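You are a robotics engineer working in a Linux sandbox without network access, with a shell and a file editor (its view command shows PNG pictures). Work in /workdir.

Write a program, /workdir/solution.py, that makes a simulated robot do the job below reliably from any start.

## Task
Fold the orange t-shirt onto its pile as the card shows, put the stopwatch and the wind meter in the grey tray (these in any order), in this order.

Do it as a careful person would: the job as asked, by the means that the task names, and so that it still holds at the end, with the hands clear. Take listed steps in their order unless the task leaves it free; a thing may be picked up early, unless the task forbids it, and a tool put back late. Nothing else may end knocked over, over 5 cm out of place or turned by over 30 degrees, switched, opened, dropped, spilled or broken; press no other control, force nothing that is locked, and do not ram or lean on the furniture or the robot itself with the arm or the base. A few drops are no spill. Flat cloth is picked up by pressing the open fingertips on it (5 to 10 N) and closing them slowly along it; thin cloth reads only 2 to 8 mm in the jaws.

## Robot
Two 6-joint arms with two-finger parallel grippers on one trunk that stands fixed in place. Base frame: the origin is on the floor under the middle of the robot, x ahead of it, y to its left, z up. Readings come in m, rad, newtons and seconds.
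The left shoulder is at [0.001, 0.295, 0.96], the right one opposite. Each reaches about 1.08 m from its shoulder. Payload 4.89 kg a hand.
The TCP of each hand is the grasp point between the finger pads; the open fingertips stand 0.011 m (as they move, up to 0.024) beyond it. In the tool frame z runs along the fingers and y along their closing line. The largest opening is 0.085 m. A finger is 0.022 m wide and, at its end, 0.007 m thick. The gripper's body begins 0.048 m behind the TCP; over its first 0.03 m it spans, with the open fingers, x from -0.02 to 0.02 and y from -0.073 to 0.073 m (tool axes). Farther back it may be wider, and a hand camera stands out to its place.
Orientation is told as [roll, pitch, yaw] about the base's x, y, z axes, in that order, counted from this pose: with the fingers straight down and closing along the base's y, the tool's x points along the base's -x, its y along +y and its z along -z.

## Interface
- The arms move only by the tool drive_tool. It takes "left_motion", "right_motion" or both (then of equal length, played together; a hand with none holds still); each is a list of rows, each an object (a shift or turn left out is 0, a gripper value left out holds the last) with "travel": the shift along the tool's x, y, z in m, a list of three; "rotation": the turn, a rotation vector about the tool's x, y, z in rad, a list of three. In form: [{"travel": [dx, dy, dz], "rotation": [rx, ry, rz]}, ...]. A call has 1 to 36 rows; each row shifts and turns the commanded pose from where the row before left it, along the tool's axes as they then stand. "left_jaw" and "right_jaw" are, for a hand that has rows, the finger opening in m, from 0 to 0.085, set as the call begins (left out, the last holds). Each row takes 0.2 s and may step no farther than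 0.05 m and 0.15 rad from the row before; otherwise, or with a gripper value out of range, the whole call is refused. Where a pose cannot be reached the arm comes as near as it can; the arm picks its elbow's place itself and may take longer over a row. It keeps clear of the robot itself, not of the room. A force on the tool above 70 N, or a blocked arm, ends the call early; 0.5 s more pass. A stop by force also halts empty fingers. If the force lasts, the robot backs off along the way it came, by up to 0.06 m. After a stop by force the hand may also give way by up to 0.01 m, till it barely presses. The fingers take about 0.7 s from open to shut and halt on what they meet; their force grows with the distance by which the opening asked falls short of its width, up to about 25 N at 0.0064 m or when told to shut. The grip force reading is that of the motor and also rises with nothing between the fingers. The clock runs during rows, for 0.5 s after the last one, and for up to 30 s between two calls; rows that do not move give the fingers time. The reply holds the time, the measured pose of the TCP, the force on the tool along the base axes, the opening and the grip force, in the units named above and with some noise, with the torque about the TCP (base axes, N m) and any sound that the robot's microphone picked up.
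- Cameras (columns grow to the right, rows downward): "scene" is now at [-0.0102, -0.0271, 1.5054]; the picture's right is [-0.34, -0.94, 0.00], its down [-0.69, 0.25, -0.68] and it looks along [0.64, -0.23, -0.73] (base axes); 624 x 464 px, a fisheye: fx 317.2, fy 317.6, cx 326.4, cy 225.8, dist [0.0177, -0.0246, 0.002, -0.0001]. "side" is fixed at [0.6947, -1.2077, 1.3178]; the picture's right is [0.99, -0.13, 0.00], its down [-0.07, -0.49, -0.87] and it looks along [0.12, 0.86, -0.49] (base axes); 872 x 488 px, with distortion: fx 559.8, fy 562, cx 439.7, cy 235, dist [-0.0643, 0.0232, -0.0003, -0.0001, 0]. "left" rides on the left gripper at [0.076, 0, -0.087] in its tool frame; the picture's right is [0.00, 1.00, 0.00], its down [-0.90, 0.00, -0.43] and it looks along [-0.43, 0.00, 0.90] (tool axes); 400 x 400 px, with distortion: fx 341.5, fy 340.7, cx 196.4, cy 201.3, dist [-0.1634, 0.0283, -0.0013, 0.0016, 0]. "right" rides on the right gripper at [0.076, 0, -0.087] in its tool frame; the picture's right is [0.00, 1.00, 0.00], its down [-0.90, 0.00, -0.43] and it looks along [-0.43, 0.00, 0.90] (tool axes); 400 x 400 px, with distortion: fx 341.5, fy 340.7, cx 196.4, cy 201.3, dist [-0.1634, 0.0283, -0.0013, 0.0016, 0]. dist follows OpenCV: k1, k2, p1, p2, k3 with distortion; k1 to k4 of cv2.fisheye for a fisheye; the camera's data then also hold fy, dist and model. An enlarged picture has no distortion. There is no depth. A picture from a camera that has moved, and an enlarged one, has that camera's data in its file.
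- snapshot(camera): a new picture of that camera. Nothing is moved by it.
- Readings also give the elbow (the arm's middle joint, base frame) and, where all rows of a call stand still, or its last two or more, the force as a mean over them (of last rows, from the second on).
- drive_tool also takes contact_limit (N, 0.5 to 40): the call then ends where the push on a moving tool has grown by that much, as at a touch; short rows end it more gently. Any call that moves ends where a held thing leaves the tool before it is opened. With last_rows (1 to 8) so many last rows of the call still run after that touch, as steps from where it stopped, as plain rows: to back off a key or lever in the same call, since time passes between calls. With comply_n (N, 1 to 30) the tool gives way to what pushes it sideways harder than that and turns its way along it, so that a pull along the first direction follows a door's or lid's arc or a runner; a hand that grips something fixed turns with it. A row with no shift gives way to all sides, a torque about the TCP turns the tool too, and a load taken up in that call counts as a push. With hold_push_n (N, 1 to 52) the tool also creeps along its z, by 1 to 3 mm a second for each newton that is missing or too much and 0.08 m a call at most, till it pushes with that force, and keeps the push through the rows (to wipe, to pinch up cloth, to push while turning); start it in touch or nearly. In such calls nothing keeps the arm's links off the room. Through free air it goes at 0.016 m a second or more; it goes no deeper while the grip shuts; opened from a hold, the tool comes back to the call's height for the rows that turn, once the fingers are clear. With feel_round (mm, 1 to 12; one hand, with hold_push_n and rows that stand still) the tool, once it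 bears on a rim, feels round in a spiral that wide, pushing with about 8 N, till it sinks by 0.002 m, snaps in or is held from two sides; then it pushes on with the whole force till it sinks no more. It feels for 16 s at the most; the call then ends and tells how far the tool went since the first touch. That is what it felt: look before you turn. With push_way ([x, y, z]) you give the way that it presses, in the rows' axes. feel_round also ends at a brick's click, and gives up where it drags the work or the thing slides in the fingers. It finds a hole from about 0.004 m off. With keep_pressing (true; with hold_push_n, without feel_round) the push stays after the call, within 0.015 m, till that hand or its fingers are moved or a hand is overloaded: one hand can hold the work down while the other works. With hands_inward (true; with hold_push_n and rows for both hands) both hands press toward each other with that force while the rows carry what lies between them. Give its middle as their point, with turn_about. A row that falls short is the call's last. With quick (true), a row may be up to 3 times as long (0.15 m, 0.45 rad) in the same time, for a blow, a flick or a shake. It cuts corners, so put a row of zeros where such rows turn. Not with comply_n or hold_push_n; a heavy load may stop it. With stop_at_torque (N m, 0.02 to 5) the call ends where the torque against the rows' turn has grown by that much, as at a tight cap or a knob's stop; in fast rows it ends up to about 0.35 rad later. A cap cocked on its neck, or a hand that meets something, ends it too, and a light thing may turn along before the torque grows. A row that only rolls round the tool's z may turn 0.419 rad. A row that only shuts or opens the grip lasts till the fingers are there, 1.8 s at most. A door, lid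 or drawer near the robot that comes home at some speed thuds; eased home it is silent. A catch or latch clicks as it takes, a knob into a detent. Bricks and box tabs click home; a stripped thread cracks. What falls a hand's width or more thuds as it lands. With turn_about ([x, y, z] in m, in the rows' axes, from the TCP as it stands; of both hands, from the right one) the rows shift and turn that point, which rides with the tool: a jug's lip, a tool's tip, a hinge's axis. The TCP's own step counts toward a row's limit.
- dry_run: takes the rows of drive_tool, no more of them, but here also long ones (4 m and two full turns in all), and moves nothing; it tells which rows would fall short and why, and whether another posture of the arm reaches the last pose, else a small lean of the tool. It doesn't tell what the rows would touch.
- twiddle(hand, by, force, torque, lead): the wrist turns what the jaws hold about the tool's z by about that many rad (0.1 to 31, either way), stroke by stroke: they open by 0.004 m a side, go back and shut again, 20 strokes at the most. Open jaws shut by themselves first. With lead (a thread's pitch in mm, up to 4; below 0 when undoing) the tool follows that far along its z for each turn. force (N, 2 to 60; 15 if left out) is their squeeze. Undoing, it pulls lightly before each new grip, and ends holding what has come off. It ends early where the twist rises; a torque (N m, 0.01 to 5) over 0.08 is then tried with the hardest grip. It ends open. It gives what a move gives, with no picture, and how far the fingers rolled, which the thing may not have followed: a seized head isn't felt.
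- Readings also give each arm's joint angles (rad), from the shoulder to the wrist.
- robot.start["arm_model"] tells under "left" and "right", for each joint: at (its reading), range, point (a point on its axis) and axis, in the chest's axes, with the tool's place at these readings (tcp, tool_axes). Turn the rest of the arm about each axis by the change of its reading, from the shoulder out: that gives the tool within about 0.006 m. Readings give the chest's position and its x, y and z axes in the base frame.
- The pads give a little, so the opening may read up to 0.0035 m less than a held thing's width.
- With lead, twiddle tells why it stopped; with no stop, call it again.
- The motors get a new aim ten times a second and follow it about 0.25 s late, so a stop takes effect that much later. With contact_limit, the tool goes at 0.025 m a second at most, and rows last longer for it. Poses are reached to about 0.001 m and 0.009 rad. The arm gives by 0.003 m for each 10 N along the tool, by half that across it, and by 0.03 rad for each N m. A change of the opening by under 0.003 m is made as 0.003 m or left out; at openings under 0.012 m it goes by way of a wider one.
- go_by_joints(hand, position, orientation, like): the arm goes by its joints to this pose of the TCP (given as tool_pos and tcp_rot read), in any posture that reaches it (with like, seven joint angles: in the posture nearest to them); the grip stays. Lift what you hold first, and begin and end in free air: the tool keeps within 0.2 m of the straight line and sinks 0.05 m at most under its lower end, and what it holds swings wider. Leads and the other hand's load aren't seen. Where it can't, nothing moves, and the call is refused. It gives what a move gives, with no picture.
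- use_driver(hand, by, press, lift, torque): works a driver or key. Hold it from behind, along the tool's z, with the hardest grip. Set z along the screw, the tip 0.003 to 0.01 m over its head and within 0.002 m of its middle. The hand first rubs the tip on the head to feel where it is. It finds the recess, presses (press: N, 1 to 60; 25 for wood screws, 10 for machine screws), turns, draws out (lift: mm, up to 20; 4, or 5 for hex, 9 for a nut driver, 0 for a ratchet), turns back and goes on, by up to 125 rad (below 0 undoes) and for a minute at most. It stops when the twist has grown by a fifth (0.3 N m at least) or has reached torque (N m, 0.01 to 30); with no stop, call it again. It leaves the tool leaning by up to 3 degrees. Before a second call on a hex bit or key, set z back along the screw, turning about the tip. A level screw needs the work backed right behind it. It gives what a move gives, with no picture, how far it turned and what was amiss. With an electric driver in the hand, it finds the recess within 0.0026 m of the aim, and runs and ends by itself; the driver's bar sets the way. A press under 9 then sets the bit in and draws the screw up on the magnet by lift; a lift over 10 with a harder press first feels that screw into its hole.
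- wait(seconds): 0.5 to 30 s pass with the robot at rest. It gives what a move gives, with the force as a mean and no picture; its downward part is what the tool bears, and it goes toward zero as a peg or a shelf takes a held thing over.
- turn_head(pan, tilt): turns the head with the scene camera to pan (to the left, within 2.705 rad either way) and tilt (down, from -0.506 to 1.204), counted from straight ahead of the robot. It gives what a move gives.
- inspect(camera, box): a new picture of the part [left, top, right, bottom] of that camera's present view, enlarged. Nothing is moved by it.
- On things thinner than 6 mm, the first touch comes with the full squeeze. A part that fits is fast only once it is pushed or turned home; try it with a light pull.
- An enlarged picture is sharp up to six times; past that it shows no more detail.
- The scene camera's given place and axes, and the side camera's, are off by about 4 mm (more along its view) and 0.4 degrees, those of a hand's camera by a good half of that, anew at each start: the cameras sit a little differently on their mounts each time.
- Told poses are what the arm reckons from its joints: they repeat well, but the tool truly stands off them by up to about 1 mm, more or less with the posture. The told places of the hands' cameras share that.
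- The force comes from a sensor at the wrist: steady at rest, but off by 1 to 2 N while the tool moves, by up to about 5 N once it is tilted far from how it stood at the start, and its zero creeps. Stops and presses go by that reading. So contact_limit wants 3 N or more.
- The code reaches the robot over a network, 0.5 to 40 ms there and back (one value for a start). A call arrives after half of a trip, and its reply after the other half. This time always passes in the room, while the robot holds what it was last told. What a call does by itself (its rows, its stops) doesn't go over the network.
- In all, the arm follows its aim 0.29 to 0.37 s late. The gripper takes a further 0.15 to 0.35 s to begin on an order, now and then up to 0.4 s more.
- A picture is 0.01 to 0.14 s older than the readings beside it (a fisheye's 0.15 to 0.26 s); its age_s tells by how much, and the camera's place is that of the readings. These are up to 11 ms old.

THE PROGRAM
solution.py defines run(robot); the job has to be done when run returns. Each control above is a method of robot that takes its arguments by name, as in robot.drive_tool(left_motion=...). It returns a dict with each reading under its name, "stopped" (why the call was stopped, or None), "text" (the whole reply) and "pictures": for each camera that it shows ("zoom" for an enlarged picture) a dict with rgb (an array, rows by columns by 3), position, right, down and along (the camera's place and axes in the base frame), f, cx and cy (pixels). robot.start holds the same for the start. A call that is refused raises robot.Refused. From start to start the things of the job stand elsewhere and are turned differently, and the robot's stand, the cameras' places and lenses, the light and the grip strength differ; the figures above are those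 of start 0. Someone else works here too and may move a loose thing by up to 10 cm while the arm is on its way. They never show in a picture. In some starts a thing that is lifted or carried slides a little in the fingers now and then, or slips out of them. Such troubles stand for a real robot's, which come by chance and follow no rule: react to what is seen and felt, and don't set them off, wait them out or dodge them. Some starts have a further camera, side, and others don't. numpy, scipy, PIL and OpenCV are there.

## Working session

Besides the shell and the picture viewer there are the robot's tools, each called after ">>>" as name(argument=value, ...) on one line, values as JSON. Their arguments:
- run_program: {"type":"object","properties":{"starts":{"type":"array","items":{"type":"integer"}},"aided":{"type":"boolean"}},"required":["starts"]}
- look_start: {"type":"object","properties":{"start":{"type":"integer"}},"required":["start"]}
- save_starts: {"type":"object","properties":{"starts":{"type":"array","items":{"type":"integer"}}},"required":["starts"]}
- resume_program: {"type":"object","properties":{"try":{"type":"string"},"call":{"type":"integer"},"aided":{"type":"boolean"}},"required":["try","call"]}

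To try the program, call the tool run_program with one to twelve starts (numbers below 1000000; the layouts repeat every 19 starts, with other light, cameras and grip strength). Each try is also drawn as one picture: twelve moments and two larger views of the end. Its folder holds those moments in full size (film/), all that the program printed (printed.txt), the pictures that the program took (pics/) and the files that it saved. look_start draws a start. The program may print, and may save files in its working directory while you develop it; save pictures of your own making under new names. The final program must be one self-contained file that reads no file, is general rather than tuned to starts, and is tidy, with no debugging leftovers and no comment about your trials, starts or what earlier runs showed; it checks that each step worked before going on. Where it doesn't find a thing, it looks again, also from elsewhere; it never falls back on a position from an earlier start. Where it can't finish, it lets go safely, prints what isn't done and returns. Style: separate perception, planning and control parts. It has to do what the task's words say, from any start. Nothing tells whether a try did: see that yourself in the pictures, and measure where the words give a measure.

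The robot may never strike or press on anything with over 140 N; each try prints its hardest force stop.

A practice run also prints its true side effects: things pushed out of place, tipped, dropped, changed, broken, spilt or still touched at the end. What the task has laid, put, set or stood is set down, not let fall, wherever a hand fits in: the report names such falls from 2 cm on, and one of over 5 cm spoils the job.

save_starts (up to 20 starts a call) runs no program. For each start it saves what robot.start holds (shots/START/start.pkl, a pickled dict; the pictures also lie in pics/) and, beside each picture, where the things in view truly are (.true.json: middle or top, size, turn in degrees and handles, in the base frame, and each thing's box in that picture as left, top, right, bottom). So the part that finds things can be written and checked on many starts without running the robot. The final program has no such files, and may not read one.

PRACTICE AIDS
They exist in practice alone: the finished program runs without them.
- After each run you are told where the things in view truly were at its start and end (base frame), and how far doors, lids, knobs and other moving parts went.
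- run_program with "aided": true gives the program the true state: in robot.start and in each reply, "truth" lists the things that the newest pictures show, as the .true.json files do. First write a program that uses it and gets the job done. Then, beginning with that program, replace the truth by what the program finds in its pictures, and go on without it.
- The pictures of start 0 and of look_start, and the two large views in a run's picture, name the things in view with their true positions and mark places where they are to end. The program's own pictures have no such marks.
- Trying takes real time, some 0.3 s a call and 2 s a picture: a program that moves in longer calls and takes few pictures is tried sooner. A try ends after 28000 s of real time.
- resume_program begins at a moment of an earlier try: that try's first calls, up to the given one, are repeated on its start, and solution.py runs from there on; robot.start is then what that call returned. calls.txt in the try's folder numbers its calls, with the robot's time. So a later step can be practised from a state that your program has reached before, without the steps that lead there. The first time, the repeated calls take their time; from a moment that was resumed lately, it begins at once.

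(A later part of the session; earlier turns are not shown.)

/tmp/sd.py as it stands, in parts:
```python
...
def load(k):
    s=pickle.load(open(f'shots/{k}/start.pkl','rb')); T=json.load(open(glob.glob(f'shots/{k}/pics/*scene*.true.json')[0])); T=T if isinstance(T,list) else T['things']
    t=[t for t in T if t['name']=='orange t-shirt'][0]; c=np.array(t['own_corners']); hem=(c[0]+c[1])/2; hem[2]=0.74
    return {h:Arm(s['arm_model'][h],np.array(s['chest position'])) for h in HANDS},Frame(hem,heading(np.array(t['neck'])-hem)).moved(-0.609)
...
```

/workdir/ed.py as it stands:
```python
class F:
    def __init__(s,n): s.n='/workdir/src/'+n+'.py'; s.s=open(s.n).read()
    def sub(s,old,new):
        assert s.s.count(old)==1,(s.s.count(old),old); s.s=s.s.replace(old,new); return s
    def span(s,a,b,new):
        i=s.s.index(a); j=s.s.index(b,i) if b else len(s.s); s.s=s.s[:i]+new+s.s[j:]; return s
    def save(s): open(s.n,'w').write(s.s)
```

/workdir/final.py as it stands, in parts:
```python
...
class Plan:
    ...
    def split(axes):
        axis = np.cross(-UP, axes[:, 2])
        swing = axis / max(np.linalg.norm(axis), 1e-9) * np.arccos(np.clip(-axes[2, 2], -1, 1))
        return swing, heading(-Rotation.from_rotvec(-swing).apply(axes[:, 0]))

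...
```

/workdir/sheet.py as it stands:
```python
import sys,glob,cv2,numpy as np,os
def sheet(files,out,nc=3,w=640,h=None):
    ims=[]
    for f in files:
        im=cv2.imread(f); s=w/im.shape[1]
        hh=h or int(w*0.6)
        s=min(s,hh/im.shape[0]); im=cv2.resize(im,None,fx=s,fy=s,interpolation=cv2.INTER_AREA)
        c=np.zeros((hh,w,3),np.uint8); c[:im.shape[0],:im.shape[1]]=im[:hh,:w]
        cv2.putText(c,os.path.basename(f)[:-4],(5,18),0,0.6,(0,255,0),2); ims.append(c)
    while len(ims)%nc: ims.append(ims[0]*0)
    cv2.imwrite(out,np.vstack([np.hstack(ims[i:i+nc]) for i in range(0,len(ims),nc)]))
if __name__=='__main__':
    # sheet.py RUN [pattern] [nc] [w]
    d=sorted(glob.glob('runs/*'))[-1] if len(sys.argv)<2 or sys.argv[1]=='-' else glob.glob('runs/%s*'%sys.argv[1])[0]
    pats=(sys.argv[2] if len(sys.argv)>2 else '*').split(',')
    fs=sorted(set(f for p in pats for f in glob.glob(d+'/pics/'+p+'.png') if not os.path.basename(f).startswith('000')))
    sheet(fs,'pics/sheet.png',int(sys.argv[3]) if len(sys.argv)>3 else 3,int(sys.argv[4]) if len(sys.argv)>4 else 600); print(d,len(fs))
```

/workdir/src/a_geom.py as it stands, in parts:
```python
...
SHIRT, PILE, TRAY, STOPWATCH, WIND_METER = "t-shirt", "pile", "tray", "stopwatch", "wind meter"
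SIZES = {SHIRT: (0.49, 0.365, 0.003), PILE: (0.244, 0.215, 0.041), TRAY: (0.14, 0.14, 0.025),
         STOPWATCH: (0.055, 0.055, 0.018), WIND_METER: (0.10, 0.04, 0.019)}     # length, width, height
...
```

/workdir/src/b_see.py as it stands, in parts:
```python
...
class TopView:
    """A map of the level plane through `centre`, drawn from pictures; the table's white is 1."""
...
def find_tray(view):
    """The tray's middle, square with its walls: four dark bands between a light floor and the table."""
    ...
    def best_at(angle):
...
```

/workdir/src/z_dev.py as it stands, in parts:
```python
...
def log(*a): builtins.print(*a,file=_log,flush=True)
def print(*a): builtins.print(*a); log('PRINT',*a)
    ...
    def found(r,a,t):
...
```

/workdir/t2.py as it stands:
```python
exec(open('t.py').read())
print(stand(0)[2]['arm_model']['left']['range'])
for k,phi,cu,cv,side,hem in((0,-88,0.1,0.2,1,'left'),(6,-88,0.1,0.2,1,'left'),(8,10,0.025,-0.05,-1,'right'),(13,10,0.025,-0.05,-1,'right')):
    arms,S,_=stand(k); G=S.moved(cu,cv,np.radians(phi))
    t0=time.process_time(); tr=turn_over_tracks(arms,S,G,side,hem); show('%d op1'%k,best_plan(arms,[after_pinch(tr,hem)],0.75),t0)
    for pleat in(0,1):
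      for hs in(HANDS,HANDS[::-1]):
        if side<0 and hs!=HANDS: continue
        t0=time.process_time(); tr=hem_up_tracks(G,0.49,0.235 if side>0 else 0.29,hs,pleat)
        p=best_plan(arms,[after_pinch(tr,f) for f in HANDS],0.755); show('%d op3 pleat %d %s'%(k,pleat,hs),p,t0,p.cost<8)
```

```bash
cd /workdir && for s in 2 1 3 7; do echo "=== $s"; grep -vE "^[a-z_]+<|^plan plan_carry|^GLIMPSE" runs/023_start$s/log.txt | cut -c1-170; done
```

```text
=== 2
FOUND t-shirt [0.854, -0.0, 0]  m_01
FOUND stopwatch [0.721, -0.342, -35] err [ 2. -0.] -4 m_02
FOUND wind meter [0.875, -0.374, 102] err [ 3. -1.] 0 m_03
FOUND pile [0.953, 0.408, 1] err [-7. -2.] 0 top [0.959, 0.41, 1] low [0.967, 0.414, -1] m_04
FOUND tray [0.708, 0.321, 82] err [ 1. -2.] -4 m_05
SPOT  [0.724, 0.48, 82]
TABLE 0.7400
plan plan_sides_in cost 0.69 slack -0.000 {'left': -1, 'right': 1} left cpu 6.6
plan plan_halving cost 0.31 slack -0.000 {'right': 1, 'left': 1} right cpu 6.0
LAYOUT [0.854, 0.035, 0] -1 left [0.773, 0.403, 1] ('right', 'left') cpu 15
SPOT  [0.707, 0.785, 82]
FOUND tray [0.709, 0.322, 86] err [ 2. -1.] 0 m_08
FOUND tray [0.709, 0.786, 82] err [1. 0.] 0 m_09
FOUND t-shirt [0.843, 0.007, 0]  m_10
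plan plan_sides_in cost 0.76 slack -0.000 {'left': -1, 'right': 1} left cpu 3.2
FOLD  [0.85, 0.035, 0] L 0.488 W 0.188 out 0.004 m_11
FOUND pile [0.955, 0.408, 2] err [-4. -2.] 0 top [0.959, 0.41, 1] low [0.967, 0.414, -1] m_12
plan plan_slide cost 0.00 slack -0.000 {'left': 1} left cpu 0.1
FOUND pile [0.78, 0.405, 0] err [ 4. -0.] -1 top [0.775, 0.405, 1] low [0.784, 0.41, -2] m_13
plan plan_halving cost 0.30 slack -0.000 {'right': 1, 'left': -1} right cpu 4.7
FOLD  [0.777, 0.404, -2] L 0.247 W 0.207 out 0.008 m_14
TRUE  top 0.040 [-7.  1.] [[80, 53, 8], [67, -25, 12], [69, 47, 19], [35, 18, 7], [123, -2, 0]]
PUSH  wall 0.0 off -0.003 to [0.955, 0.408, 2] slack 0.066
FOUND pile [0.952, 0.408, 1] err [6. 0.] -3 top [0.946, 0.408, 3] low [0.954, 0.414, 1] m_15
TRUE  top 0.040 [ 8. -0.] [[94, 52, 7], [82, -26, 11], [84, 46, 19], [50, 16, 7], [130, -4, -16]]
FOUND tray [0.709, 0.787, 82] err [1. 1.] 0 m_16
FOUND tray [0.712, 0.322, 86] err [2. 0.] 0 m_17
FOUND tray [0.714, 0.324, 86] err [4. 2.] 0 m_18
FOUND wind meter [0.875, -0.374, 102] err [ 3. -1.] 0 m_19
FOUND wind meter [0.876, -0.375, 102] err [ 3. -1.] -0 m_20
GONE False cells 1633 [0.13 0.23 0.27 0.73] true 0.004 m_21
INHAND -0.0015 true -0.0010 m_22
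FOUND tray [0.714, 0.325, 86] err [4. 2.] 0 m_23
FOUND wind meter [0.719, 0.356, 176] err [3. 3.] -0 m_24
FOUND stopwatch [0.72, -0.341, -31] err [2. 0.] -0 m_25
FOUND stopwatch [0.716, -0.342, -22] err [-2. -1.] 9 m_26
GONE False cells 2298 [0.13 0.23 0.31 0.87] true 0.004 m_27
INHAND -0.0001 true 0.0026 m_28
FOUND tray [0.712, 0.321, 86] err [ 2. -2.] 0 m_29
FOUND wind meter [0.717, 0.352, 176] err [ 1. -1.] -0 m_30
FOUND stopwatch [0.714, 0.302, 100] err [ 1. -1.] -168 m_31
END
=== 1
FOUND t-shirt [0.854, -0.0, 0]  m_01
FOUND stopwatch [0.83, -0.307, 79] err [ 1. -2.] 2 m_02
FOUND wind meter [0.727, -0.414, 8] err [ 1. -1.] -0 m_03
FOUND pile [0.967, 0.408, 1] err [-5.  3.] 0 top [0.972, 0.405, 0] low [0.98, 0.409, -2] m_04
FOUND tray [0.694, 0.321, 5] err [-1.  1.] 5 m_05
SPOT  [0.678, 0.48, 5]
TABLE 0.7394
plan plan_sides_in cost 0.69 slack -0.000 {'left': -1, 'right': 1} left cpu 6.1
plan plan_halving cost 0.29 slack -0.000 {'right': 1, 'left': -1} right cpu 3.9
LAYOUT [0.854, 0.035, 0] -1 left [0.787, 0.405, 1] ('right', 'left') cpu 12
SPOT  [0.701, 0.79, 5]
FOUND tray [0.696, 0.321, 0] err [1. 1.] 0 m_08
FOUND tray [0.704, 0.792, 5] err [1. 2.] 0 m_09
FOUND t-shirt [0.849, -0.001, -1]  m_10
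plan plan_sides_in cost 0.65 slack -0.000 {'left': -1, 'right': 1} left cpu 5.3
FOLD  [0.849, 0.035, 1] L 0.491 W 0.196 out 0.005 m_11
FOUND pile [0.968, 0.406, 1] err [-4.  1.] 0 top [0.972, 0.405, 0] low [0.98, 0.409, -2] m_12
plan plan_slide cost 0.00 slack -0.000 {'left': 1} left cpu 0.1
FOUND pile [0.792, 0.405, -1] err [ 4. -0.] -1 top [0.788, 0.405, 0] low [0.797, 0.409, -2] m_13
plan plan_halving cost 0.28 slack -0.000 {'right': 1, 'left': -1} left cpu 3.4
FOLD  [0.787, 0.411, 0] L 0.243 W 0.206 out 0.006 m_14
TRUE  top 0.037 [-10.   6.] [[93, 63, 10], [57, -34, 18], [47, 56, 24], [33, 4, 18], [118, 10, 1]]
PUSH  wall 0.0 off -0.003 to [0.968, 0.406, 1] slack 0.066
FOUND pile [0.964, 0.417, 1] err [5. 9.] -3 top [0.959, 0.408, 3] low [0.968, 0.415, 0] m_15
TRUE  top 0.037 [3. 6.] [[107, 62, 9], [70, -35, 18], [61, 55, 24], [46, 3, 18], [127, 8, -9]]
PUSH  wall -1.6 off 0.000 to [0.964, 0.407, 1] slack 0.004
PUSH  wall 0.0 off -0.065 to [0.964, 0.417, 1] slack 0.066
PUSH  wall 1.6 off -0.065 to [0.964, 0.417, 1] slack -0.014
FOUND tray [0.704, 0.792, 5] err [1. 2.] 0 m_16
FOUND tray [0.699, 0.32, 0] err [2. 2.] 0 m_17
FOUND tray [0.699, 0.319, -1] err [2. 1.] -1 m_18
FOUND wind meter [0.728, -0.414, 8] err [ 1. -1.] -0 m_19
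FOUND wind meter [0.724, -0.415, 8] err [-3. -2.] -0 m_20
GONE False cells 1661 [0.13 0.24 0.49 0.77] true 0.002 m_21
INHAND 0.0020 true 0.0006 m_22
FOUND tray [0.695, 0.319, -1] err [-2.  0.] -1 m_23
FOUND wind meter [0.699, 0.348, -1] err [-2.  0.] 0 m_24
FOUND stopwatch [0.827, -0.304, 78] err [-2.  0.] 1 m_25
FOUND stopwatch [0.83, -0.308, 79] err [ 0. -4.] 2 m_26
GONE False cells 1923 [0.17 0.23 0.34 0.59] true 0.002 m_27
INHAND 0.0005 true 0.0002 m_28
FOUND tray [0.698, 0.32, 0] err [1. 1.] 0 m_29
FOUND wind meter [0.702, 0.349, -1] err [0. 1.] 0 m_30
FOUND stopwatch [0.694, 0.291, 91] err [-1. -0.] 3 m_31
END
=== 3
FOUND t-shirt [0.854, 0.0, 0]  m_01
FOUND stopwatch [0.825, -0.262, 23] err [-2. -3.] -2 m_02
FOUND wind meter [0.884, -0.418, 20] err [-2. -1.] 1 m_03
FOUND pile [0.967, 0.409, -1] err [-6.  0.] -1 top [0.973, 0.409, 0] low [0.981, 0.413, -2] m_04
FOUND tray [0.709, 0.345, 20] err [-2. -4.] 3 m_05
SPOT  [0.679, 0.505, 20]
TABLE 0.7399
plan plan_sides_in cost 0.76 slack -0.000 {'left': -1, 'right': 1} left cpu 4.6
plan plan_halving cost 0.28 slack -0.000 {'right': 1, 'left': -1} left cpu 3.9
LAYOUT [0.854, 0.035, 0] -1 left [0.787, 0.412, -1] ('right', 'left') cpu 11
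SPOT  [0.713, 0.799, 20]
FOUND tray [0.714, 0.347, 17] err [ 3. -2.] 0 m_08
FOUND tray [0.713, 0.806, 20] err [0. 4.] 0 m_09
FOUND t-shirt [0.857, 0.004, -1]  m_10
plan plan_sides_in cost 0.70 slack -0.000 {'left': -1, 'right': 1} left cpu 4.2
FOLD  [0.848, 0.032, 1] L 0.485 W 0.187 out 0.005 m_11
FOUND pile [0.968, 0.406, -1] err [-5. -3.] -1 top [0.973, 0.409, 0] low [0.981, 0.413, -2] m_12
plan plan_slide cost 0.00 slack -0.000 {'left': 1} left cpu 0.1
FOUND pile [0.794, 0.413, -1] err [4. 0.] -1 top [0.79, 0.412, 0] low [0.799, 0.417, -2] m_13
plan plan_halving cost 0.31 slack -0.000 {'right': 1, 'left': -1} left cpu 6.2
FOLD  [0.786, 0.413, -1] L 0.247 W 0.199 out 0.002 m_14
TRUE  top 0.043 [-10.   5.] [[78, 42, 7], [76, -8, 9], [42, 58, 34], [38, 8, 21], [114, 5, 2]]
PUSH  wall 0.0 off 0.000 to [0.968, 0.406, -1] slack 0.066
FOUND pile [0.966, 0.417, 0] err [8. 6.] -2 top [0.958, 0.411, 2] low [0.966, 0.417, -1] m_15
TRUE  top 0.043 [5. 3.] [[92, 37, 7], [90, -13, 8], [58, 55, 33], [53, 5, 21], [126, 0, -8]]
PUSH  wall -1.6 off 0.030 to [0.966, 0.407, -1] slack -0.004
PUSH  wall 1.6 off 0.065 to [0.966, 0.421, -1] slack -0.001
PUSH  wall 0.0 off -0.065 to [0.966, 0.417, 0] slack 0.066
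FOUND tray [0.712, 0.805, 20] err [-1.  3.] 0 m_16
FOUND tray [0.718, 0.347, 17] err [2. 2.] 0 m_17
FOUND tray [0.716, 0.342, 17] err [ 0. -3.] 0 m_18
FOUND wind meter [0.885, -0.418, 20] err [-1. -1.] 1 m_19
FOUND wind meter [0.883, -0.416, 20] err [-3.  0.] 1 m_20
GONE False cells 1676 [0.16 0.3  0.5  0.77] true 0.003 m_21
INHAND -0.0022 true -0.0029 m_22
FOUND tray [0.716, 0.347, 17] err [0. 2.] 0 m_23
FOUND wind meter [0.708, 0.371, 18] err [0. 2.] 1 m_24
FOUND stopwatch [0.829, -0.258, 25] err [2. 1.] -0 m_25
FOUND stopwatch [0.824, -0.26, 23] err [-3. -1.] -2 m_26
FOUND tray [0.716, 0.342, 17] err [ 0. -3.] 0 m_27
FOUND wind meter [0.708, 0.367, 18] err [ 0. -2.] 1 m_28
FOUND stopwatch [0.809, -0.175, 3] err [-2. -4.] -20 m_29
FOUND stopwatch [0.809, -0.173, 20] err [-1. -2.] -2 m_30
FOUND stopwatch [0.806, -0.172, 28] err [-4. -1.] 5 m_31
GONE False cells 1910 [0.15 0.21 0.25 0.52] true 0.003 m_32
INHAND -0.0013 true -0.0020 m_33
FOUND tray [0.718, 0.342, 17] err [ 2. -3.] 0 m_34
FOUND wind meter [0.71, 0.367, 17] err [ 2. -2.] 0 m_35
FOUND stopwatch [0.726, 0.311, 134] err [ 2. -3.] 24 m_36
END
=== 7
FOUND t-shirt [0.854, 0.0, 0]  m_01
FOUND stopwatch [0.773, -0.25, 9] err [ 2. -1.] -5 m_02
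FOUND wind meter [0.821, -0.363, 125] err [ 2. -1.] 0 m_03
FOUND pile [0.957, 0.406, 1] err [-6.  0.] -0 top [0.963, 0.406, 1] low [0.971, 0.41, -1] m_04
FOUND tray [0.724, 0.309, 64] err [ 2. -1.] -4 m_05
SPOT  [0.743, 0.478, 64]
TABLE 0.7393
plan plan_sides_in cost 1.40 slack -0.001 {'left': 1, 'right': 1} left cpu 4.6
plan plan_halving cost 0.32 slack -0.000 {'right': 1, 'left': -1} left cpu 4.8
LAYOUT [0.854, 0.07, 0] -1 left [0.807, 0.403, 1] ('right', 'left') cpu 11
SPOT  [0.723, 0.788, 64]
FOUND tray [0.723, 0.31, 68] err [1. 0.] 0 m_08
FOUND tray [0.724, 0.787, 64] err [-1. -1.] 0 m_09
FOUND t-shirt [0.843, -0.003, 0]  m_10
plan plan_sides_in cost 1.16 slack -0.001 {'left': 1, 'right': 1} left cpu 4.4
FOLD  [0.848, 0.067, 2] L 0.486 W 0.192 out 0.009 m_11
FOUND pile [0.96, 0.407, 0] err [-3.  1.] -1 top [0.963, 0.406, 1] low [0.971, 0.41, -1] m_12
plan plan_slide cost 0.01 slack -0.000 {'left': 1} left cpu 0.1
FOUND pile [0.828, 0.4, 0] err [18. -1.] -3 top [0.81, 0.401, 3] low [0.86, 0.409, 0] m_13
plan plan_halving cost 0.38 slack -0.000 {'right': 1, 'left': -1} right cpu 4.6
FOLD  [0.825, 0.407, -2] L 0.248 W 0.208 out 0.007 m_14
TRUE  top 0.042 [10.  6.] [[82, 52, 5], [85, -12, 7], [77, 51, 18], [72, 11, 3], [132, 3, -17]]
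PUSH  wall 0.0 off -0.000 to [0.96, 0.407, 0] slack 0.066
FOUND pile [0.956, 0.412, -1] err [4. 4.] -4 top [0.952, 0.408, 3] low [0.959, 0.415, 0] m_15
TRUE  top 0.042 [20.  7.] [[92, 52, 5], [97, -12, 7], [87, 52, 18], [82, 12, 3], [132, 4, -27]]
FOUND tray [0.725, 0.787, 63] err [ 0. -1.] -1 m_16
FOUND tray [0.724, 0.308, 68] err [ 0. -1.] 0 m_17
FOUND tray [0.726, 0.31, 68] err [2. 1.] 0 m_18
FOUND wind meter [0.821, -0.362, 125] err [ 3. -1.] 0 m_19
FOUND wind meter [0.821, -0.361, 125] err [3. 0.] 0 m_20
GONE False cells 1661 [0.15 0.26 0.31 0.69] true 0.002 m_21
INHAND -0.0047 true -0.0031 m_22
FOUND tray [0.726, 0.312, 68] err [2. 2.] 0 m_23
FOUND wind meter [0.741, 0.34, 158] err [2. 3.] -0 m_24
FOUND stopwatch [0.773, -0.249, 13] err [2. 0.] -1 m_25
FOUND stopwatch [0.77, -0.254, 20] err [-2. -5.] 6 m_26
GONE False cells 1940 [0.15 0.25 0.32 0.54] true 0.003 m_27
INHAND 0.0018 true 0.0025 m_28
FOUND tray [0.725, 0.31, 67] err [1. 0.] -1 m_29
FOUND wind meter [0.74, 0.337, 158] err [1. 0.] 0 m_30
FOUND stopwatch [0.717, 0.287, 70] err [ 1. -1.] 1 m_31
END
```

View /workdir/runs/023_start7/film.png

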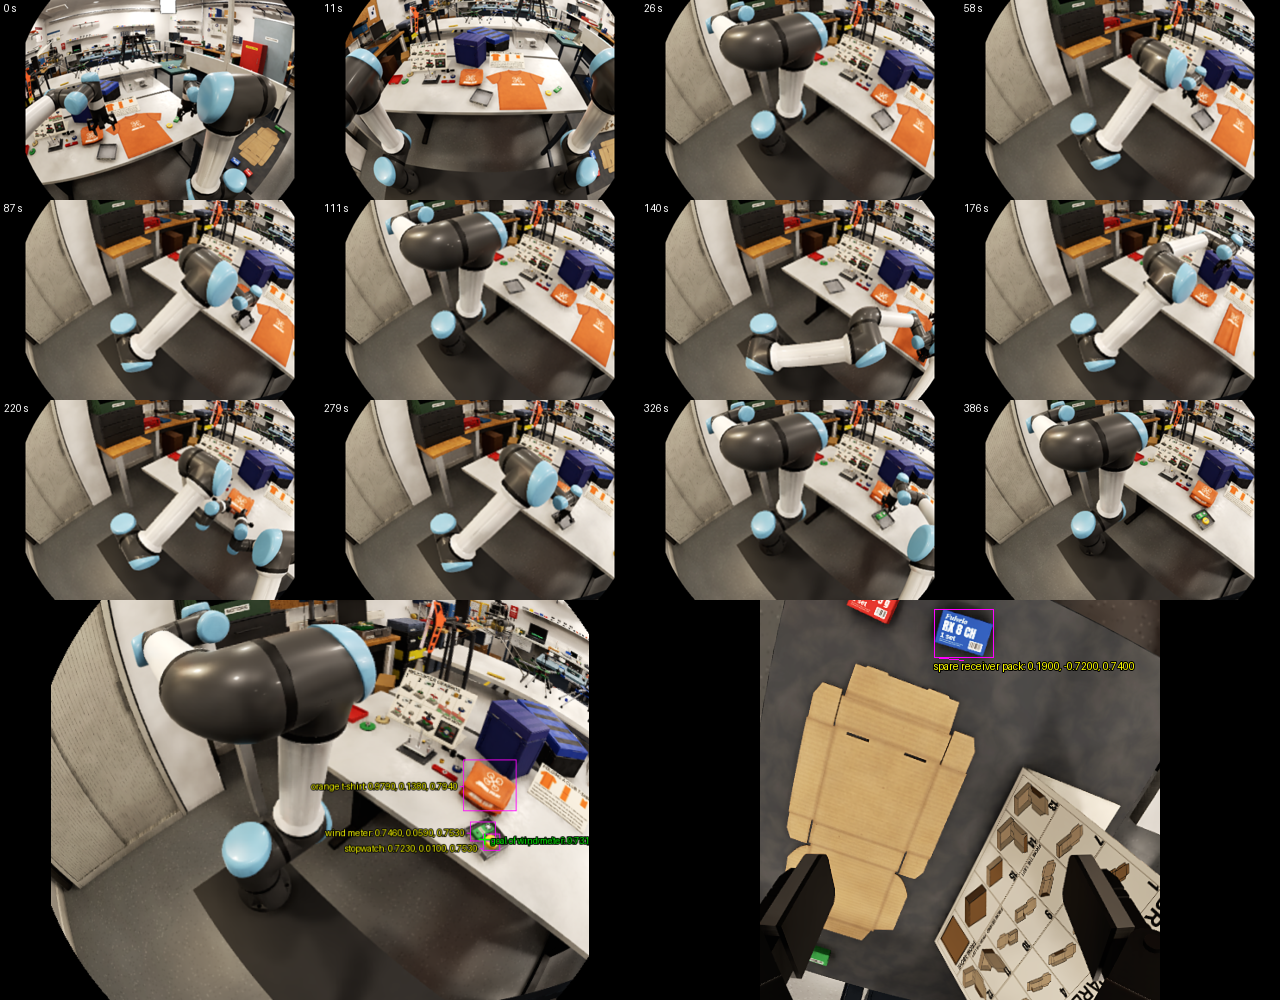

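```bash
cd /workdir && ls runs/023_start7/film; python3 -c "
from sheet import sheet
import glob
fs=[]
for s in (8,4,17,0,2,1,3,7):
    fs.append(sorted(glob.glob('runs/023_start%d/m_*pile.png'%s))[-1])
sheet(fs,'/tmp/s.png',4,440,440)"; grep -E "^(slide|set_jaws<slide)" runs/023_start{7,3,4,8}/log.txt | cut -c1-250; grep -E "<push|^push" runs/023_start0/log.txt | cut -c1-300
```

```text
00_0s.png
01_11s.png
02_26s.png
03_58s.png
04_87s.png
05_111s.png
06_140s.png
07_176s.png
08_220s.png
09_279s.png
10_326s.png
11_386s.png
runs/023_start7/log.txt:slide<fetch_pile t=184.4 r=795 |l [0.965, 0.129, 0.795] F[0.1, 0.1, 1.3] op 0.0804 g 0 
runs/023_start7/log.txt:set_jaws<slide t=186.0 r=800 |l [0.966, 0.129, 0.789] F[-4.4, -1.0, 10.8] op 0.0819 g 4 
runs/023_start7/log.txt:slide<fetch_pile t=188.8 r=808 |l [0.812, 0.124, 0.787] F[7.9, -0.1, 15.8] op 0.0819 g 8 
runs/023_start7/log.txt:slide<fetch_pile t=190.4 r=811 |l [0.808, 0.125, 0.837] F[-0.6, 1.2, 0.0] op 0.0852 g 0 
runs/023_start3/log.txt:slide<fetch_pile t=186.4 r=710 |l [0.964, 0.175, 0.795] F[-0.2, -0.4, 0.9] op 0.0800 g 0 
runs/023_start3/log.txt:set_jaws<slide t=188.1 r=716 |l [0.964, 0.175, 0.789] F[-2.0, -0.1, 11.3] op 0.0812 g 4 
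runs/023_start3/log.txt:slide<fetch_pile t=190.9 r=726 |l [0.78, 0.178, 0.787] F[7.2, -1.3, 16.4] op 0.0824 g 8 
runs/023_start3/log.txt:slide<fetch_pile t=192.0 r=729 |l [0.777, 0.178, 0.837] F[-0.4, -0.4, 0.1] op 0.0852 g 0 
runs/023_start4/log.txt:slide<fetch_pile t=184.7 r=786 |l [0.965, 0.129, 0.796] F[0.3, 0.4, 0.8] op 0.0800 g 0 
runs/023_start4/log.txt:set_jaws<slide t=186.4 r=789 |l [0.966, 0.128, 0.79] F[-2.5, -0.1, 12.0] op 0.0816 g 5 
runs/023_start4/log.txt:slide<fetch_pile t=189.2 r=796 |l [0.81, 0.128, 0.787] F[8.6, 0.3, 18.6] op 0.0828 g 9 
runs/023_start4/log.txt:slide<fetch_pile t=190.9 r=799 |l [0.807, 0.128, 0.836] F[-0.1, -0.5, -0.6] op 0.0852 g 0 
runs/023_start8/log.txt:slide<fetch_pile t=258.9 r=783 |l [0.487, 0.883, 0.794] F[0.0, -0.6, 0.6] op 0.0801 g 0 
runs/023_start8/log.txt:set_jaws<slide t=260.5 r=787 |l [0.488, 0.883, 0.788] F[-1.4, -2.9, 11.4] op 0.0819 g 4 
runs/023_start8/log.txt:slide<fetch_pile t=267.0 r=806 |l [0.433, 0.518, 0.787] F[-1.3, 6.2, 15.1] op 0.0833 g 8 
runs/023_start8/log.txt:slide<fetch_pile t=268.7 r=810 |l [0.433, 0.516, 0.842] F[-0.2, -0.4, 0.2] op 0.0851 g 0 
travel<push t=249.1 r=1164 |l [0.632, 0.179, 0.85] F[0.4, 0.2, 0.3] op 0.0851 g 0 |r [0.212, -0.812, 1.16] F[0.0, -0.7, -0.7] op 0.0851 g 0 
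feel<push t=253.6 r=1171 |l [0.632, 0.179, 0.755] F[0.4, 0.1, -0.1] op 0.0851 g 0 
push<push_pile t=257.4 r=1223 |l [0.701, 0.175, 0.756] F[0.3, 0.9, -0.4] op 0.0851 g 0 [('stopped', "stopped in row 6 (left hand): the force on the tool changed by as much as was asked; the commanded pose now lies on the row's line")]
rise<push t=258.7 r=1241 |l [0.7, 0.174, 0.845] F[0.6, 0.4, -0.7] op 0.0851 g 0 
travel<push t=269.4 r=1260 |l [0.677, 0.18, 0.851] F[0.1, 0.3, 0.3] op 0.0851 g 0 |r [0.212, -0.811, 1.16] F[-0.4, -0.4, -0.4] op 0.0851 g 0 
feel<push t=274.1 r=1267 |l [0.679, 0.179, 0.754] F[0.2, 0.7, -0.1] op 0.0851 g 0 
push<push_pile t=281.1 r=1366 |l [0.832, 0.165, 0.756] F[-1.1, 0.1, 0.9] op 0.0851 g 0 
push<push_pile t=282.6 r=1371 |l [0.806, 0.165, 0.849] F[0.2, 0.8, -0.3] op 0.0851 g 0 
```

View /tmp/s.png

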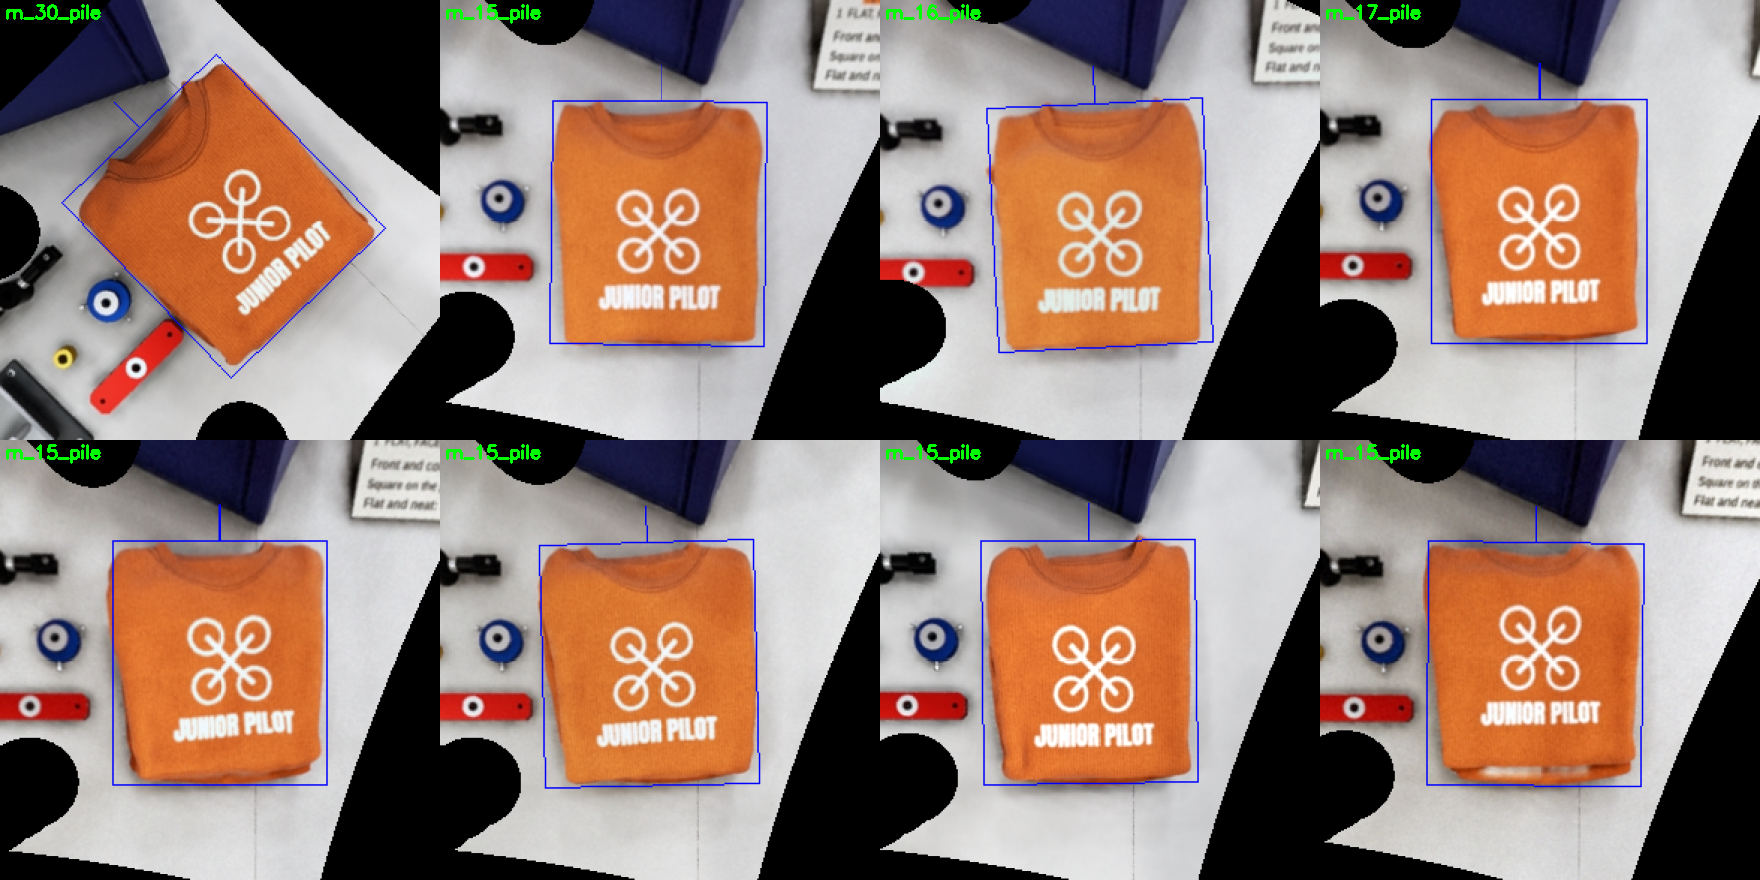

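```bash
cd /workdir && head -20 runs/023_start7/calls.txt | cut -c1-200; cat tp.py | head -60; cat /tmp/t2.py | head -40; ls -la runs/023_start7/pics.pkl; df -h . | tail -1; free -g
```

```text
1 1.7 s drive_tool
2 7.7 s drive_tool
3 8.9 s turn_head
4 8.9 s snapshot
5 10.7 s turn_head
6 10.7 s snapshot
7 12.4 s turn_head
8 12.4 s snapshot
9 18.4 s drive_tool
10 18.4 s snapshot
11 22.2 s drive_tool
12 22.2 s snapshot
13 25.8 s drive_tool
14 25.8 s snapshot
15 33.1 s drive_tool
16 33.1 s snapshot
17 43.1 s drive_tool
18 43.1 s snapshot
19 52.5 s drive_tool
20 55.9 s drive_tool
import pickle,glob,sys,time
exec(open('src/a_geom.py').read()+open('src/b_see.py').read())
N={'orange t-shirt':SHIRT,'folded orange t-shirt':PILE,'open day tray':TRAY,'stopwatch':STOPWATCH,'wind meter':WIND_METER}
def truth(d):
    T={t['name']:t for t in sorted([t for p in d['pics'] for t in p['truth'] if 'centre' in t],key=lambda t:t['centre'][2])}; o={}
    for n,m in N.items():
        t=T[n]
        if m==SHIRT: c=np.array(t['own_corners']); hem=(c[0]+c[1])/2; o[m]=Frame(hem,heading(np.array(t['neck'])-hem)).moved(0.245)
        else: o[m]=Frame(t['centre'],np.radians(t['yaw']+90))
    return o
def err(m,T,f):
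    if f is None: return 'None'
    f=f.facing(T.angle,{TRAY:np.pi/2,WIND_METER:np.pi}.get(m,2*np.pi)); return '%4.0f%4.0f%4.0f°'%(*1000*T.local(f.origin),np.degrees(wrap(f.angle-T.angle)))
maps=[]
for f in sorted(glob.glob('runs/02[01]*/data.pkl')):
    d=pickle.load(open(f,'rb')); arms={h:Arm(d['model'][h],np.array(d['chest'])) for h in HANDS}; T=truth(d)
    for p in d['pics']: p['arms']=np.vstack([arms[h].spheres(*p["poses"][h],0.085) for h in HANDS])
    t0=time.time(); M=TopView(T[SHIRT].at(-0.045,0,0.008),0.8,0.005,d['pics'][:3]+d['pics'][4:6]*int(abs(T[SHIRT].angle)>0.3))
    t1=time.time(); print(f[5:16],'coarse',' | '.join(err(m,T[m],find(m,M)) for m in T),'t %.1f %.1f'%(t1-t0,time.time()-t1))
    im=(M.rgb*220).clip(0,255).astype('u1'); maps.append(np.hstack([im])[:,:,::-1]); o=[]
    for p in d['pics'][3:-1]:
        m=N[p['tag']]; c=T[m].origin.copy(); c[2]=0.74+SIZES[m][2]
        if m==SHIRT: c=T[m].at(0.0)
        v=TopView(c+[0.004,-0.003,0],*{SHIRT:(0.4,0.002),PILE:(0.22,0.0015),TRAY:(0.15,0.001)}.get(m,(0.15,0.001)),[p]); o.append(err(m,T[m],find(m,v)))
    v=TopView(T[SHIRT].at(0.105,0.79,0.023),0.15,0.001,d['pics'][-1:]); print('plate',find(TRAY,v),end=' '); M.sharpness[distance(M.points,T[TRAY].origin)<0.1]=0; print('second',find(TRAY,M) is None)
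    print('            fine  ',' | '.join(o))
cv2.imwrite('/tmp/s.png',np.vstack([np.hstack(maps[i:i+3]) for i in (0,3)]))
import pickle,time
exec(open('/workdir/src/a_geom.py').read()+open('/workdir/src/b_see.py').read().replace("    if score > 0.11","    print('score %.2f'%score,end=' ')\n    if score > 0.11"))
P=[p for p in pickle.load(open('/workdir/runs/022_start0/pics.pkl','rb')) if p['rgb'].shape[0]==400 and 1.05<p['position'][2]<1.13 and abs(p['position'][1]-0.15)<0.1 and p['position'][0]<0.85]
for p in P:
    t=time.time(); f=find_tray(TopView([0.738,0.15,0.7642],0.15,0.001,[p])); print(f and (f.origin.round(3),np.degrees(f.angle).round()),round(time.time()-t,1))
-rw-r--r-- 1 agent agent 15753922 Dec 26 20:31 runs/023_start7/pics.pkl
/dev/vda        252G  3.7G   78G   5% /
               total        used        free      shared  buff/cache   available
Mem:               3           0           3           0           0           3
Swap:              0           0           0
```

```bash
cd /workdir && python3 -c "
from sheet import sheet
sheet(['runs/023_start5/m_02_stopwatch.png','runs/023_start5/m_03_stopwatch.png','runs/023_start7/m_13_pile.png','runs/023_start7/m_14_fold.png','runs/023_start0/m_15_pile.png','runs/023_start0/m_31_stopwatch.png'],'/tmp/s.png',3,500,500)"
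```

```text
(no output)
```

View /tmp/s.png

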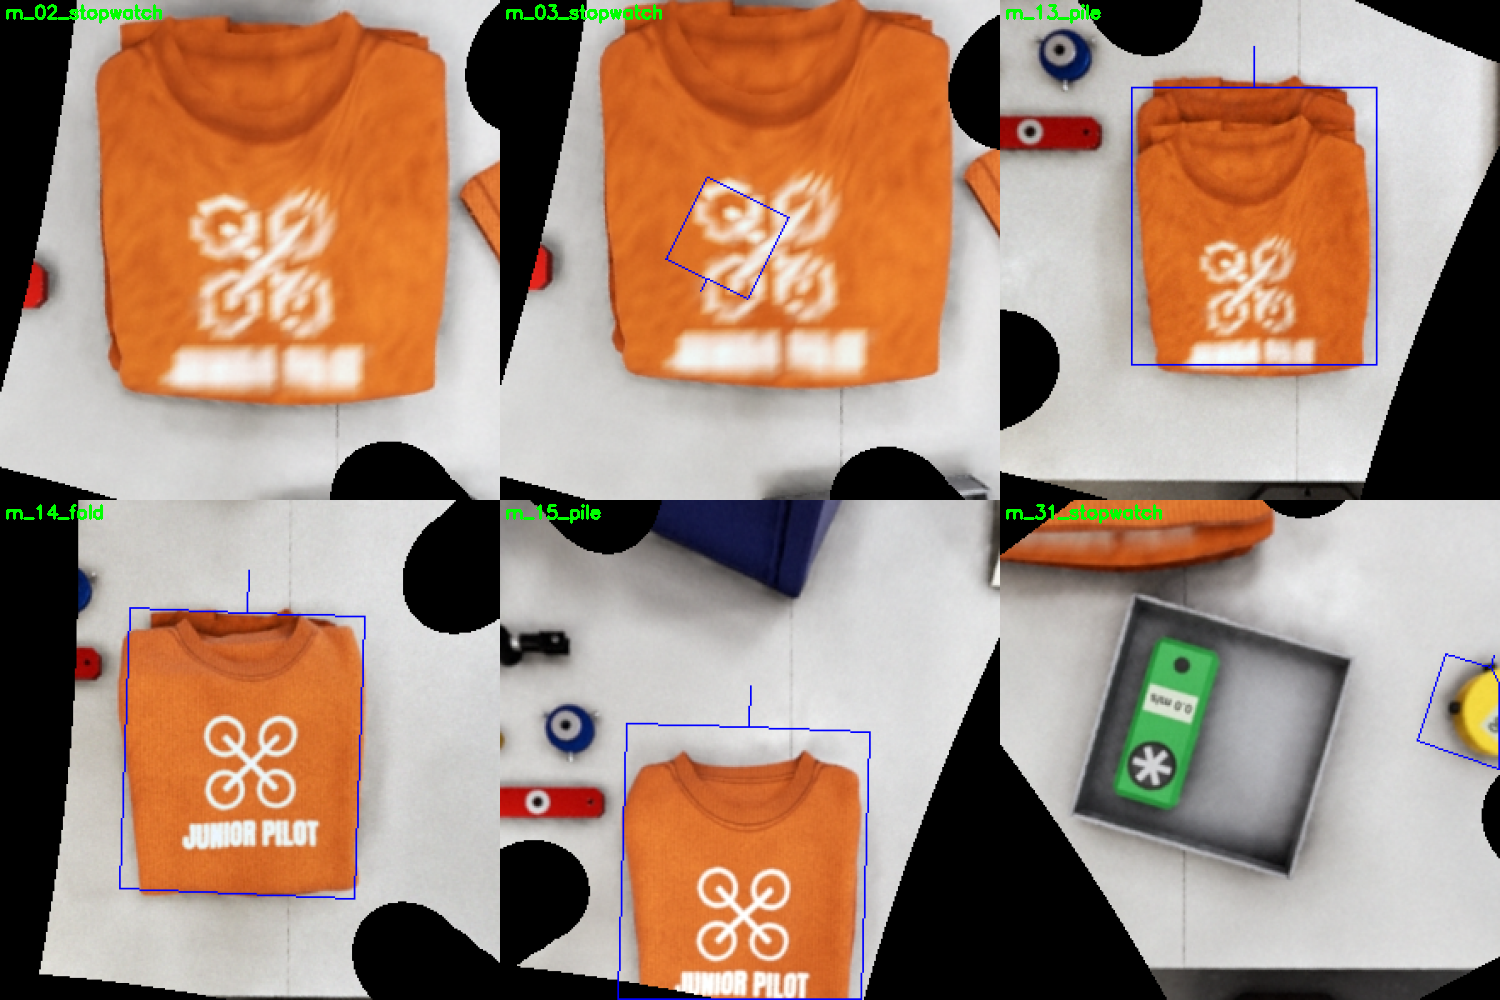

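```bash
mkdir -p /workdir/reg && cd /workdir && cat > reg.py <<'EOF'
"""cases(run) -> list of dict(name, pic, found(base), truth) ; needs the log of the run"""
import pickle,re,glob,sys,time,ast,os
exec(open('src/a_geom.py').read()+open('src/b_see.py').read())
def cases(run):
    pics=pickle.load(open(run+'/pics.pkl','rb')); calls=[l.split()[3] for l in open(run+'/calls.txt')]
    L=open(run+'/log.txt').read().splitlines()
    # picture index after each drive
    after=[]; k=-1
    for c in calls:
        if c=='drive_tool': after.append(k)
        elif c=='snapshot': k+=1; after[-1]=k
    d=-1; out=[]; table=0.75
    for l in L:
        if re.match(r'[a-z_]+<',l): d+=1
        elif l.startswith('TABLE'): table=float(l.split()[1])
        elif l.startswith(('FOUND','FOLD','GONE','INHAND')):
            out.append(dict(line=l,pic=pics[after[d]],table=table,run=run))
    return pics,out
def centre_of(p,z):
    """where the view's aim meets height z"""
    # view_pose: sight = tool axes @ (-0.28,0,0.96); camera along = (-0.43,0,0.90)
    a=np.array(p['along']); dn=np.array(p['down']); ang=np.arctan2(0.43,0.9)-np.arctan2(0.28,0.96)
    s=a*np.cos(ang)-dn*np.sin(ang); e=np.array(p['position']); return e+s*(z-e[2])/s[2]
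LOOKS={SHIRT:(0.4,0.002),PILE:(0.22,0.0015),TRAY:(0.15,0.001),STOPWATCH:(0.15,0.001),WIND_METER:(0.15,0.001)}
def view(c,name,raised=0):
    return TopView(centre_of(c['pic'],c['table']+SIZES[name][2]+raised),*LOOKS[name],[c['pic']])
def img(v): return (v.rgb*220).clip(0,255).astype('u1')[...,::-1].copy()
EOF
cat > /tmp/r1.py <<'EOF'
import os; os.chdir('/workdir')
src=open('reg.py').read().replace("open('src/b_see.py').read()","open('src/b_see.py').read().replace('    if score > 0.11','    S.append(score)\\n    if score > 0.11')")
S=[]; exec(src)
for run in sorted(glob.glob('runs/023_*')):
    pics,C=cases(run); o=[]
    for c in C:
        if c['line'].startswith('FOUND tray'):
            f=find_tray(view(c,TRAY)); o.append('%.2f'%S[-1])
    print(run,' '.join(o),flush=True)
EOF
timeout 560 python3 /tmp/r1.py
```

```text
runs/023_start0 0.11 0.20 0.16 0.14 0.15 0.29 0.30 0.16 0.16
runs/023_start1 0.10 0.29 0.29 0.29 0.30 0.22 0.19 0.30
runs/023_start11 0.08
runs/023_start13 0.13
runs/023_start17 0.19 0.34 0.33 0.33 0.34 0.21 0.23 0.35
runs/023_start2 0.13 0.31 0.28 0.29 0.32 0.36 0.40 0.29
runs/023_start3 0.14 0.36 0.33 0.35 0.37 0.35 0.37 0.38 0.39
runs/023_start4 0.13 0.35 0.33 0.31 0.32 0.27 0.26 0.28 0.26 0.34
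runs/023_start5 0.13 0.34 0.32 0.32 0.36
runs/023_start6 0.09
runs/023_start7 0.11 0.30 0.31 0.32 0.31 0.30 0.35 0.29
runs/023_start8 0.10 0.35 0.40 0.38 0.34 0.32 0.32 0.28
```

```bash
cd /workdir && cat > /tmp/e.py <<'EOF'
from ed import F
f=F('b_see')
f.sub('''    band, half = 3.5 * view.cell, SIZES[TRAY][0] / 2 - 0.005 + 2 * view.cell
''','''    band, nominal = 3.5 * view.cell, SIZES[TRAY][0] / 2 - 0.005 + 2 * view.cell
''')
f.sub('''    def best_at(angle):
''','''    def best_at(angle, half):
''')
f.sub('''        return score.max(), angle, view.points.reshape(-1, 3)[score.argmax()]

    rough = max(map(best_at, np.radians(np.arange(0, 90, 5))), key=lambda fit: fit[0])
    score, angle, place = max(map(best_at, rough[1] + np.radians(np.arange(-3, 4))), key=lambda fit: fit[0])
''','''        return score.max(), angle, half, tuple(view.points.reshape(-1, 3)[score.argmax()])

    _, angle, _, _ = max(best_at(angle, nominal) for angle in np.radians(np.arange(0, 90, 5)))
    _, _, half, _ = max(best_at(angle, half) for half in nominal + np.linspace(-0.003, 0.003, 5))
    score, angle, _, place = max(best_at(angle, half) for angle in angle + np.radians(np.arange(-4, 5)))
''')
f.save()
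EOF
PYTHONPATH=. python3 /tmp/e.py; cat > /tmp/r1.py <<'EOF'
import os,sys; os.chdir('/workdir')
src=open('reg.py').read().replace("open('src/b_see.py').read()","open('src/b_see.py').read().replace('    if score > 0.11','    S.append((score,half-nominal,np.degrees(angle)))\\n    if score > 0.11')")
S=[]; exec(src)
for run in sorted(glob.glob('runs/023_*'))[int(sys.argv[1])::2]:
    pics,C=cases(run); o=[]
    for c in [c for c in C if c['line'].startswith('FOUND tray')][::3]:
            f=find_tray(view(c,TRAY)); o.append('%.2f(%.0f,%.0f)'%(S[-1][0],1e4*S[-1][1],S[-1][2]))
    print(run,' '.join(o),flush=True)
EOF
python3 /tmp/r1.py 0 > /tmp/a0 & python3 /tmp/r1.py 1 > /tmp/a1; wait; cat /tmp/a0 /tmp/a1
```

```text
runs/023_start0 0.32(-30,75) 0.31(-15,74) 0.30(0,74)
runs/023_start11 0.28(-30,44)
runs/023_start17 0.34(-15,5) 0.33(0,6) 0.29(-15,5)
runs/023_start3 0.34(-15,18) 0.35(0,21) 0.37(0,18)
runs/023_start5 0.29(-15,7) 0.32(0,9)
runs/023_start7 0.30(-30,68) 0.32(0,64) 0.35(0,68)
runs/023_start1 0.33(-30,1) 0.31(-15,6) 0.34(15,1)
runs/023_start13 0.35(-30,47)
runs/023_start2 0.13(0,82) 0.29(0,82) 0.40(0,86)
runs/023_start4 0.28(-30,-3) 0.31(0,0) 0.37(-15,87) 0.34(0,87)
runs/023_start6 0.09(15,86)
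runs/023_start8 0.22(-30,42) 0.38(0,38) 0.32(0,41)
```

```bash
cd /workdir && cat > /tmp/e.py <<'EOF'
from ed import F
f=F('b_see')
f.sub('''    band, nominal = 3.5 * view.cell, SIZES[TRAY][0] / 2 - 0.005 + 2 * view.cell
''','''    nominal = SIZES[TRAY][0] / 2 - 0.005 + 2 * view.cell
''')
f.sub('''    def best_at(angle, half):
''','''    def best_at(angle, half, band=3.5 * view.cell):
''')
f.sub('''max(best_at(angle, nominal) for angle in np.radians(np.arange(0, 90, 5)))''','''max(best_at(angle, nominal, 0.005 + 2.5 * view.cell) for angle in np.radians(np.arange(0, 90, 5)))''')
f.save()
EOF
PYTHONPATH=. python3 /tmp/e.py; python3 /tmp/r1.py 0 > /tmp/a0 & python3 /tmp/r1.py 1 > /tmp/a1; wait; cat /tmp/a0 /tmp/a1
```

```text
runs/023_start0 0.32(-30,74) 0.31(-15,74) 0.30(0,74)
runs/023_start11 0.28(-30,45)
runs/023_start17 0.34(-15,5) 0.33(0,6) 0.29(-15,5)
runs/023_start3 0.34(-15,18) 0.35(0,21) 0.37(0,18)
runs/023_start5 0.33(-30,7) 0.32(0,9)
runs/023_start7 0.30(-30,68) 0.32(0,64) 0.35(0,68)
runs/023_start1 0.33(-30,1) 0.31(-15,6) 0.34(15,1)
runs/023_start13 0.35(-30,47)
runs/023_start2 0.31(-30,86) 0.29(0,82) 0.40(0,86)
runs/023_start4 0.31(-15,87) 0.31(0,0) 0.37(-15,87) 0.34(0,87)
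runs/023_start6 0.35(-30,2)
runs/023_start8 0.30(-15,41) 0.38(0,38) 0.32(0,41)
```

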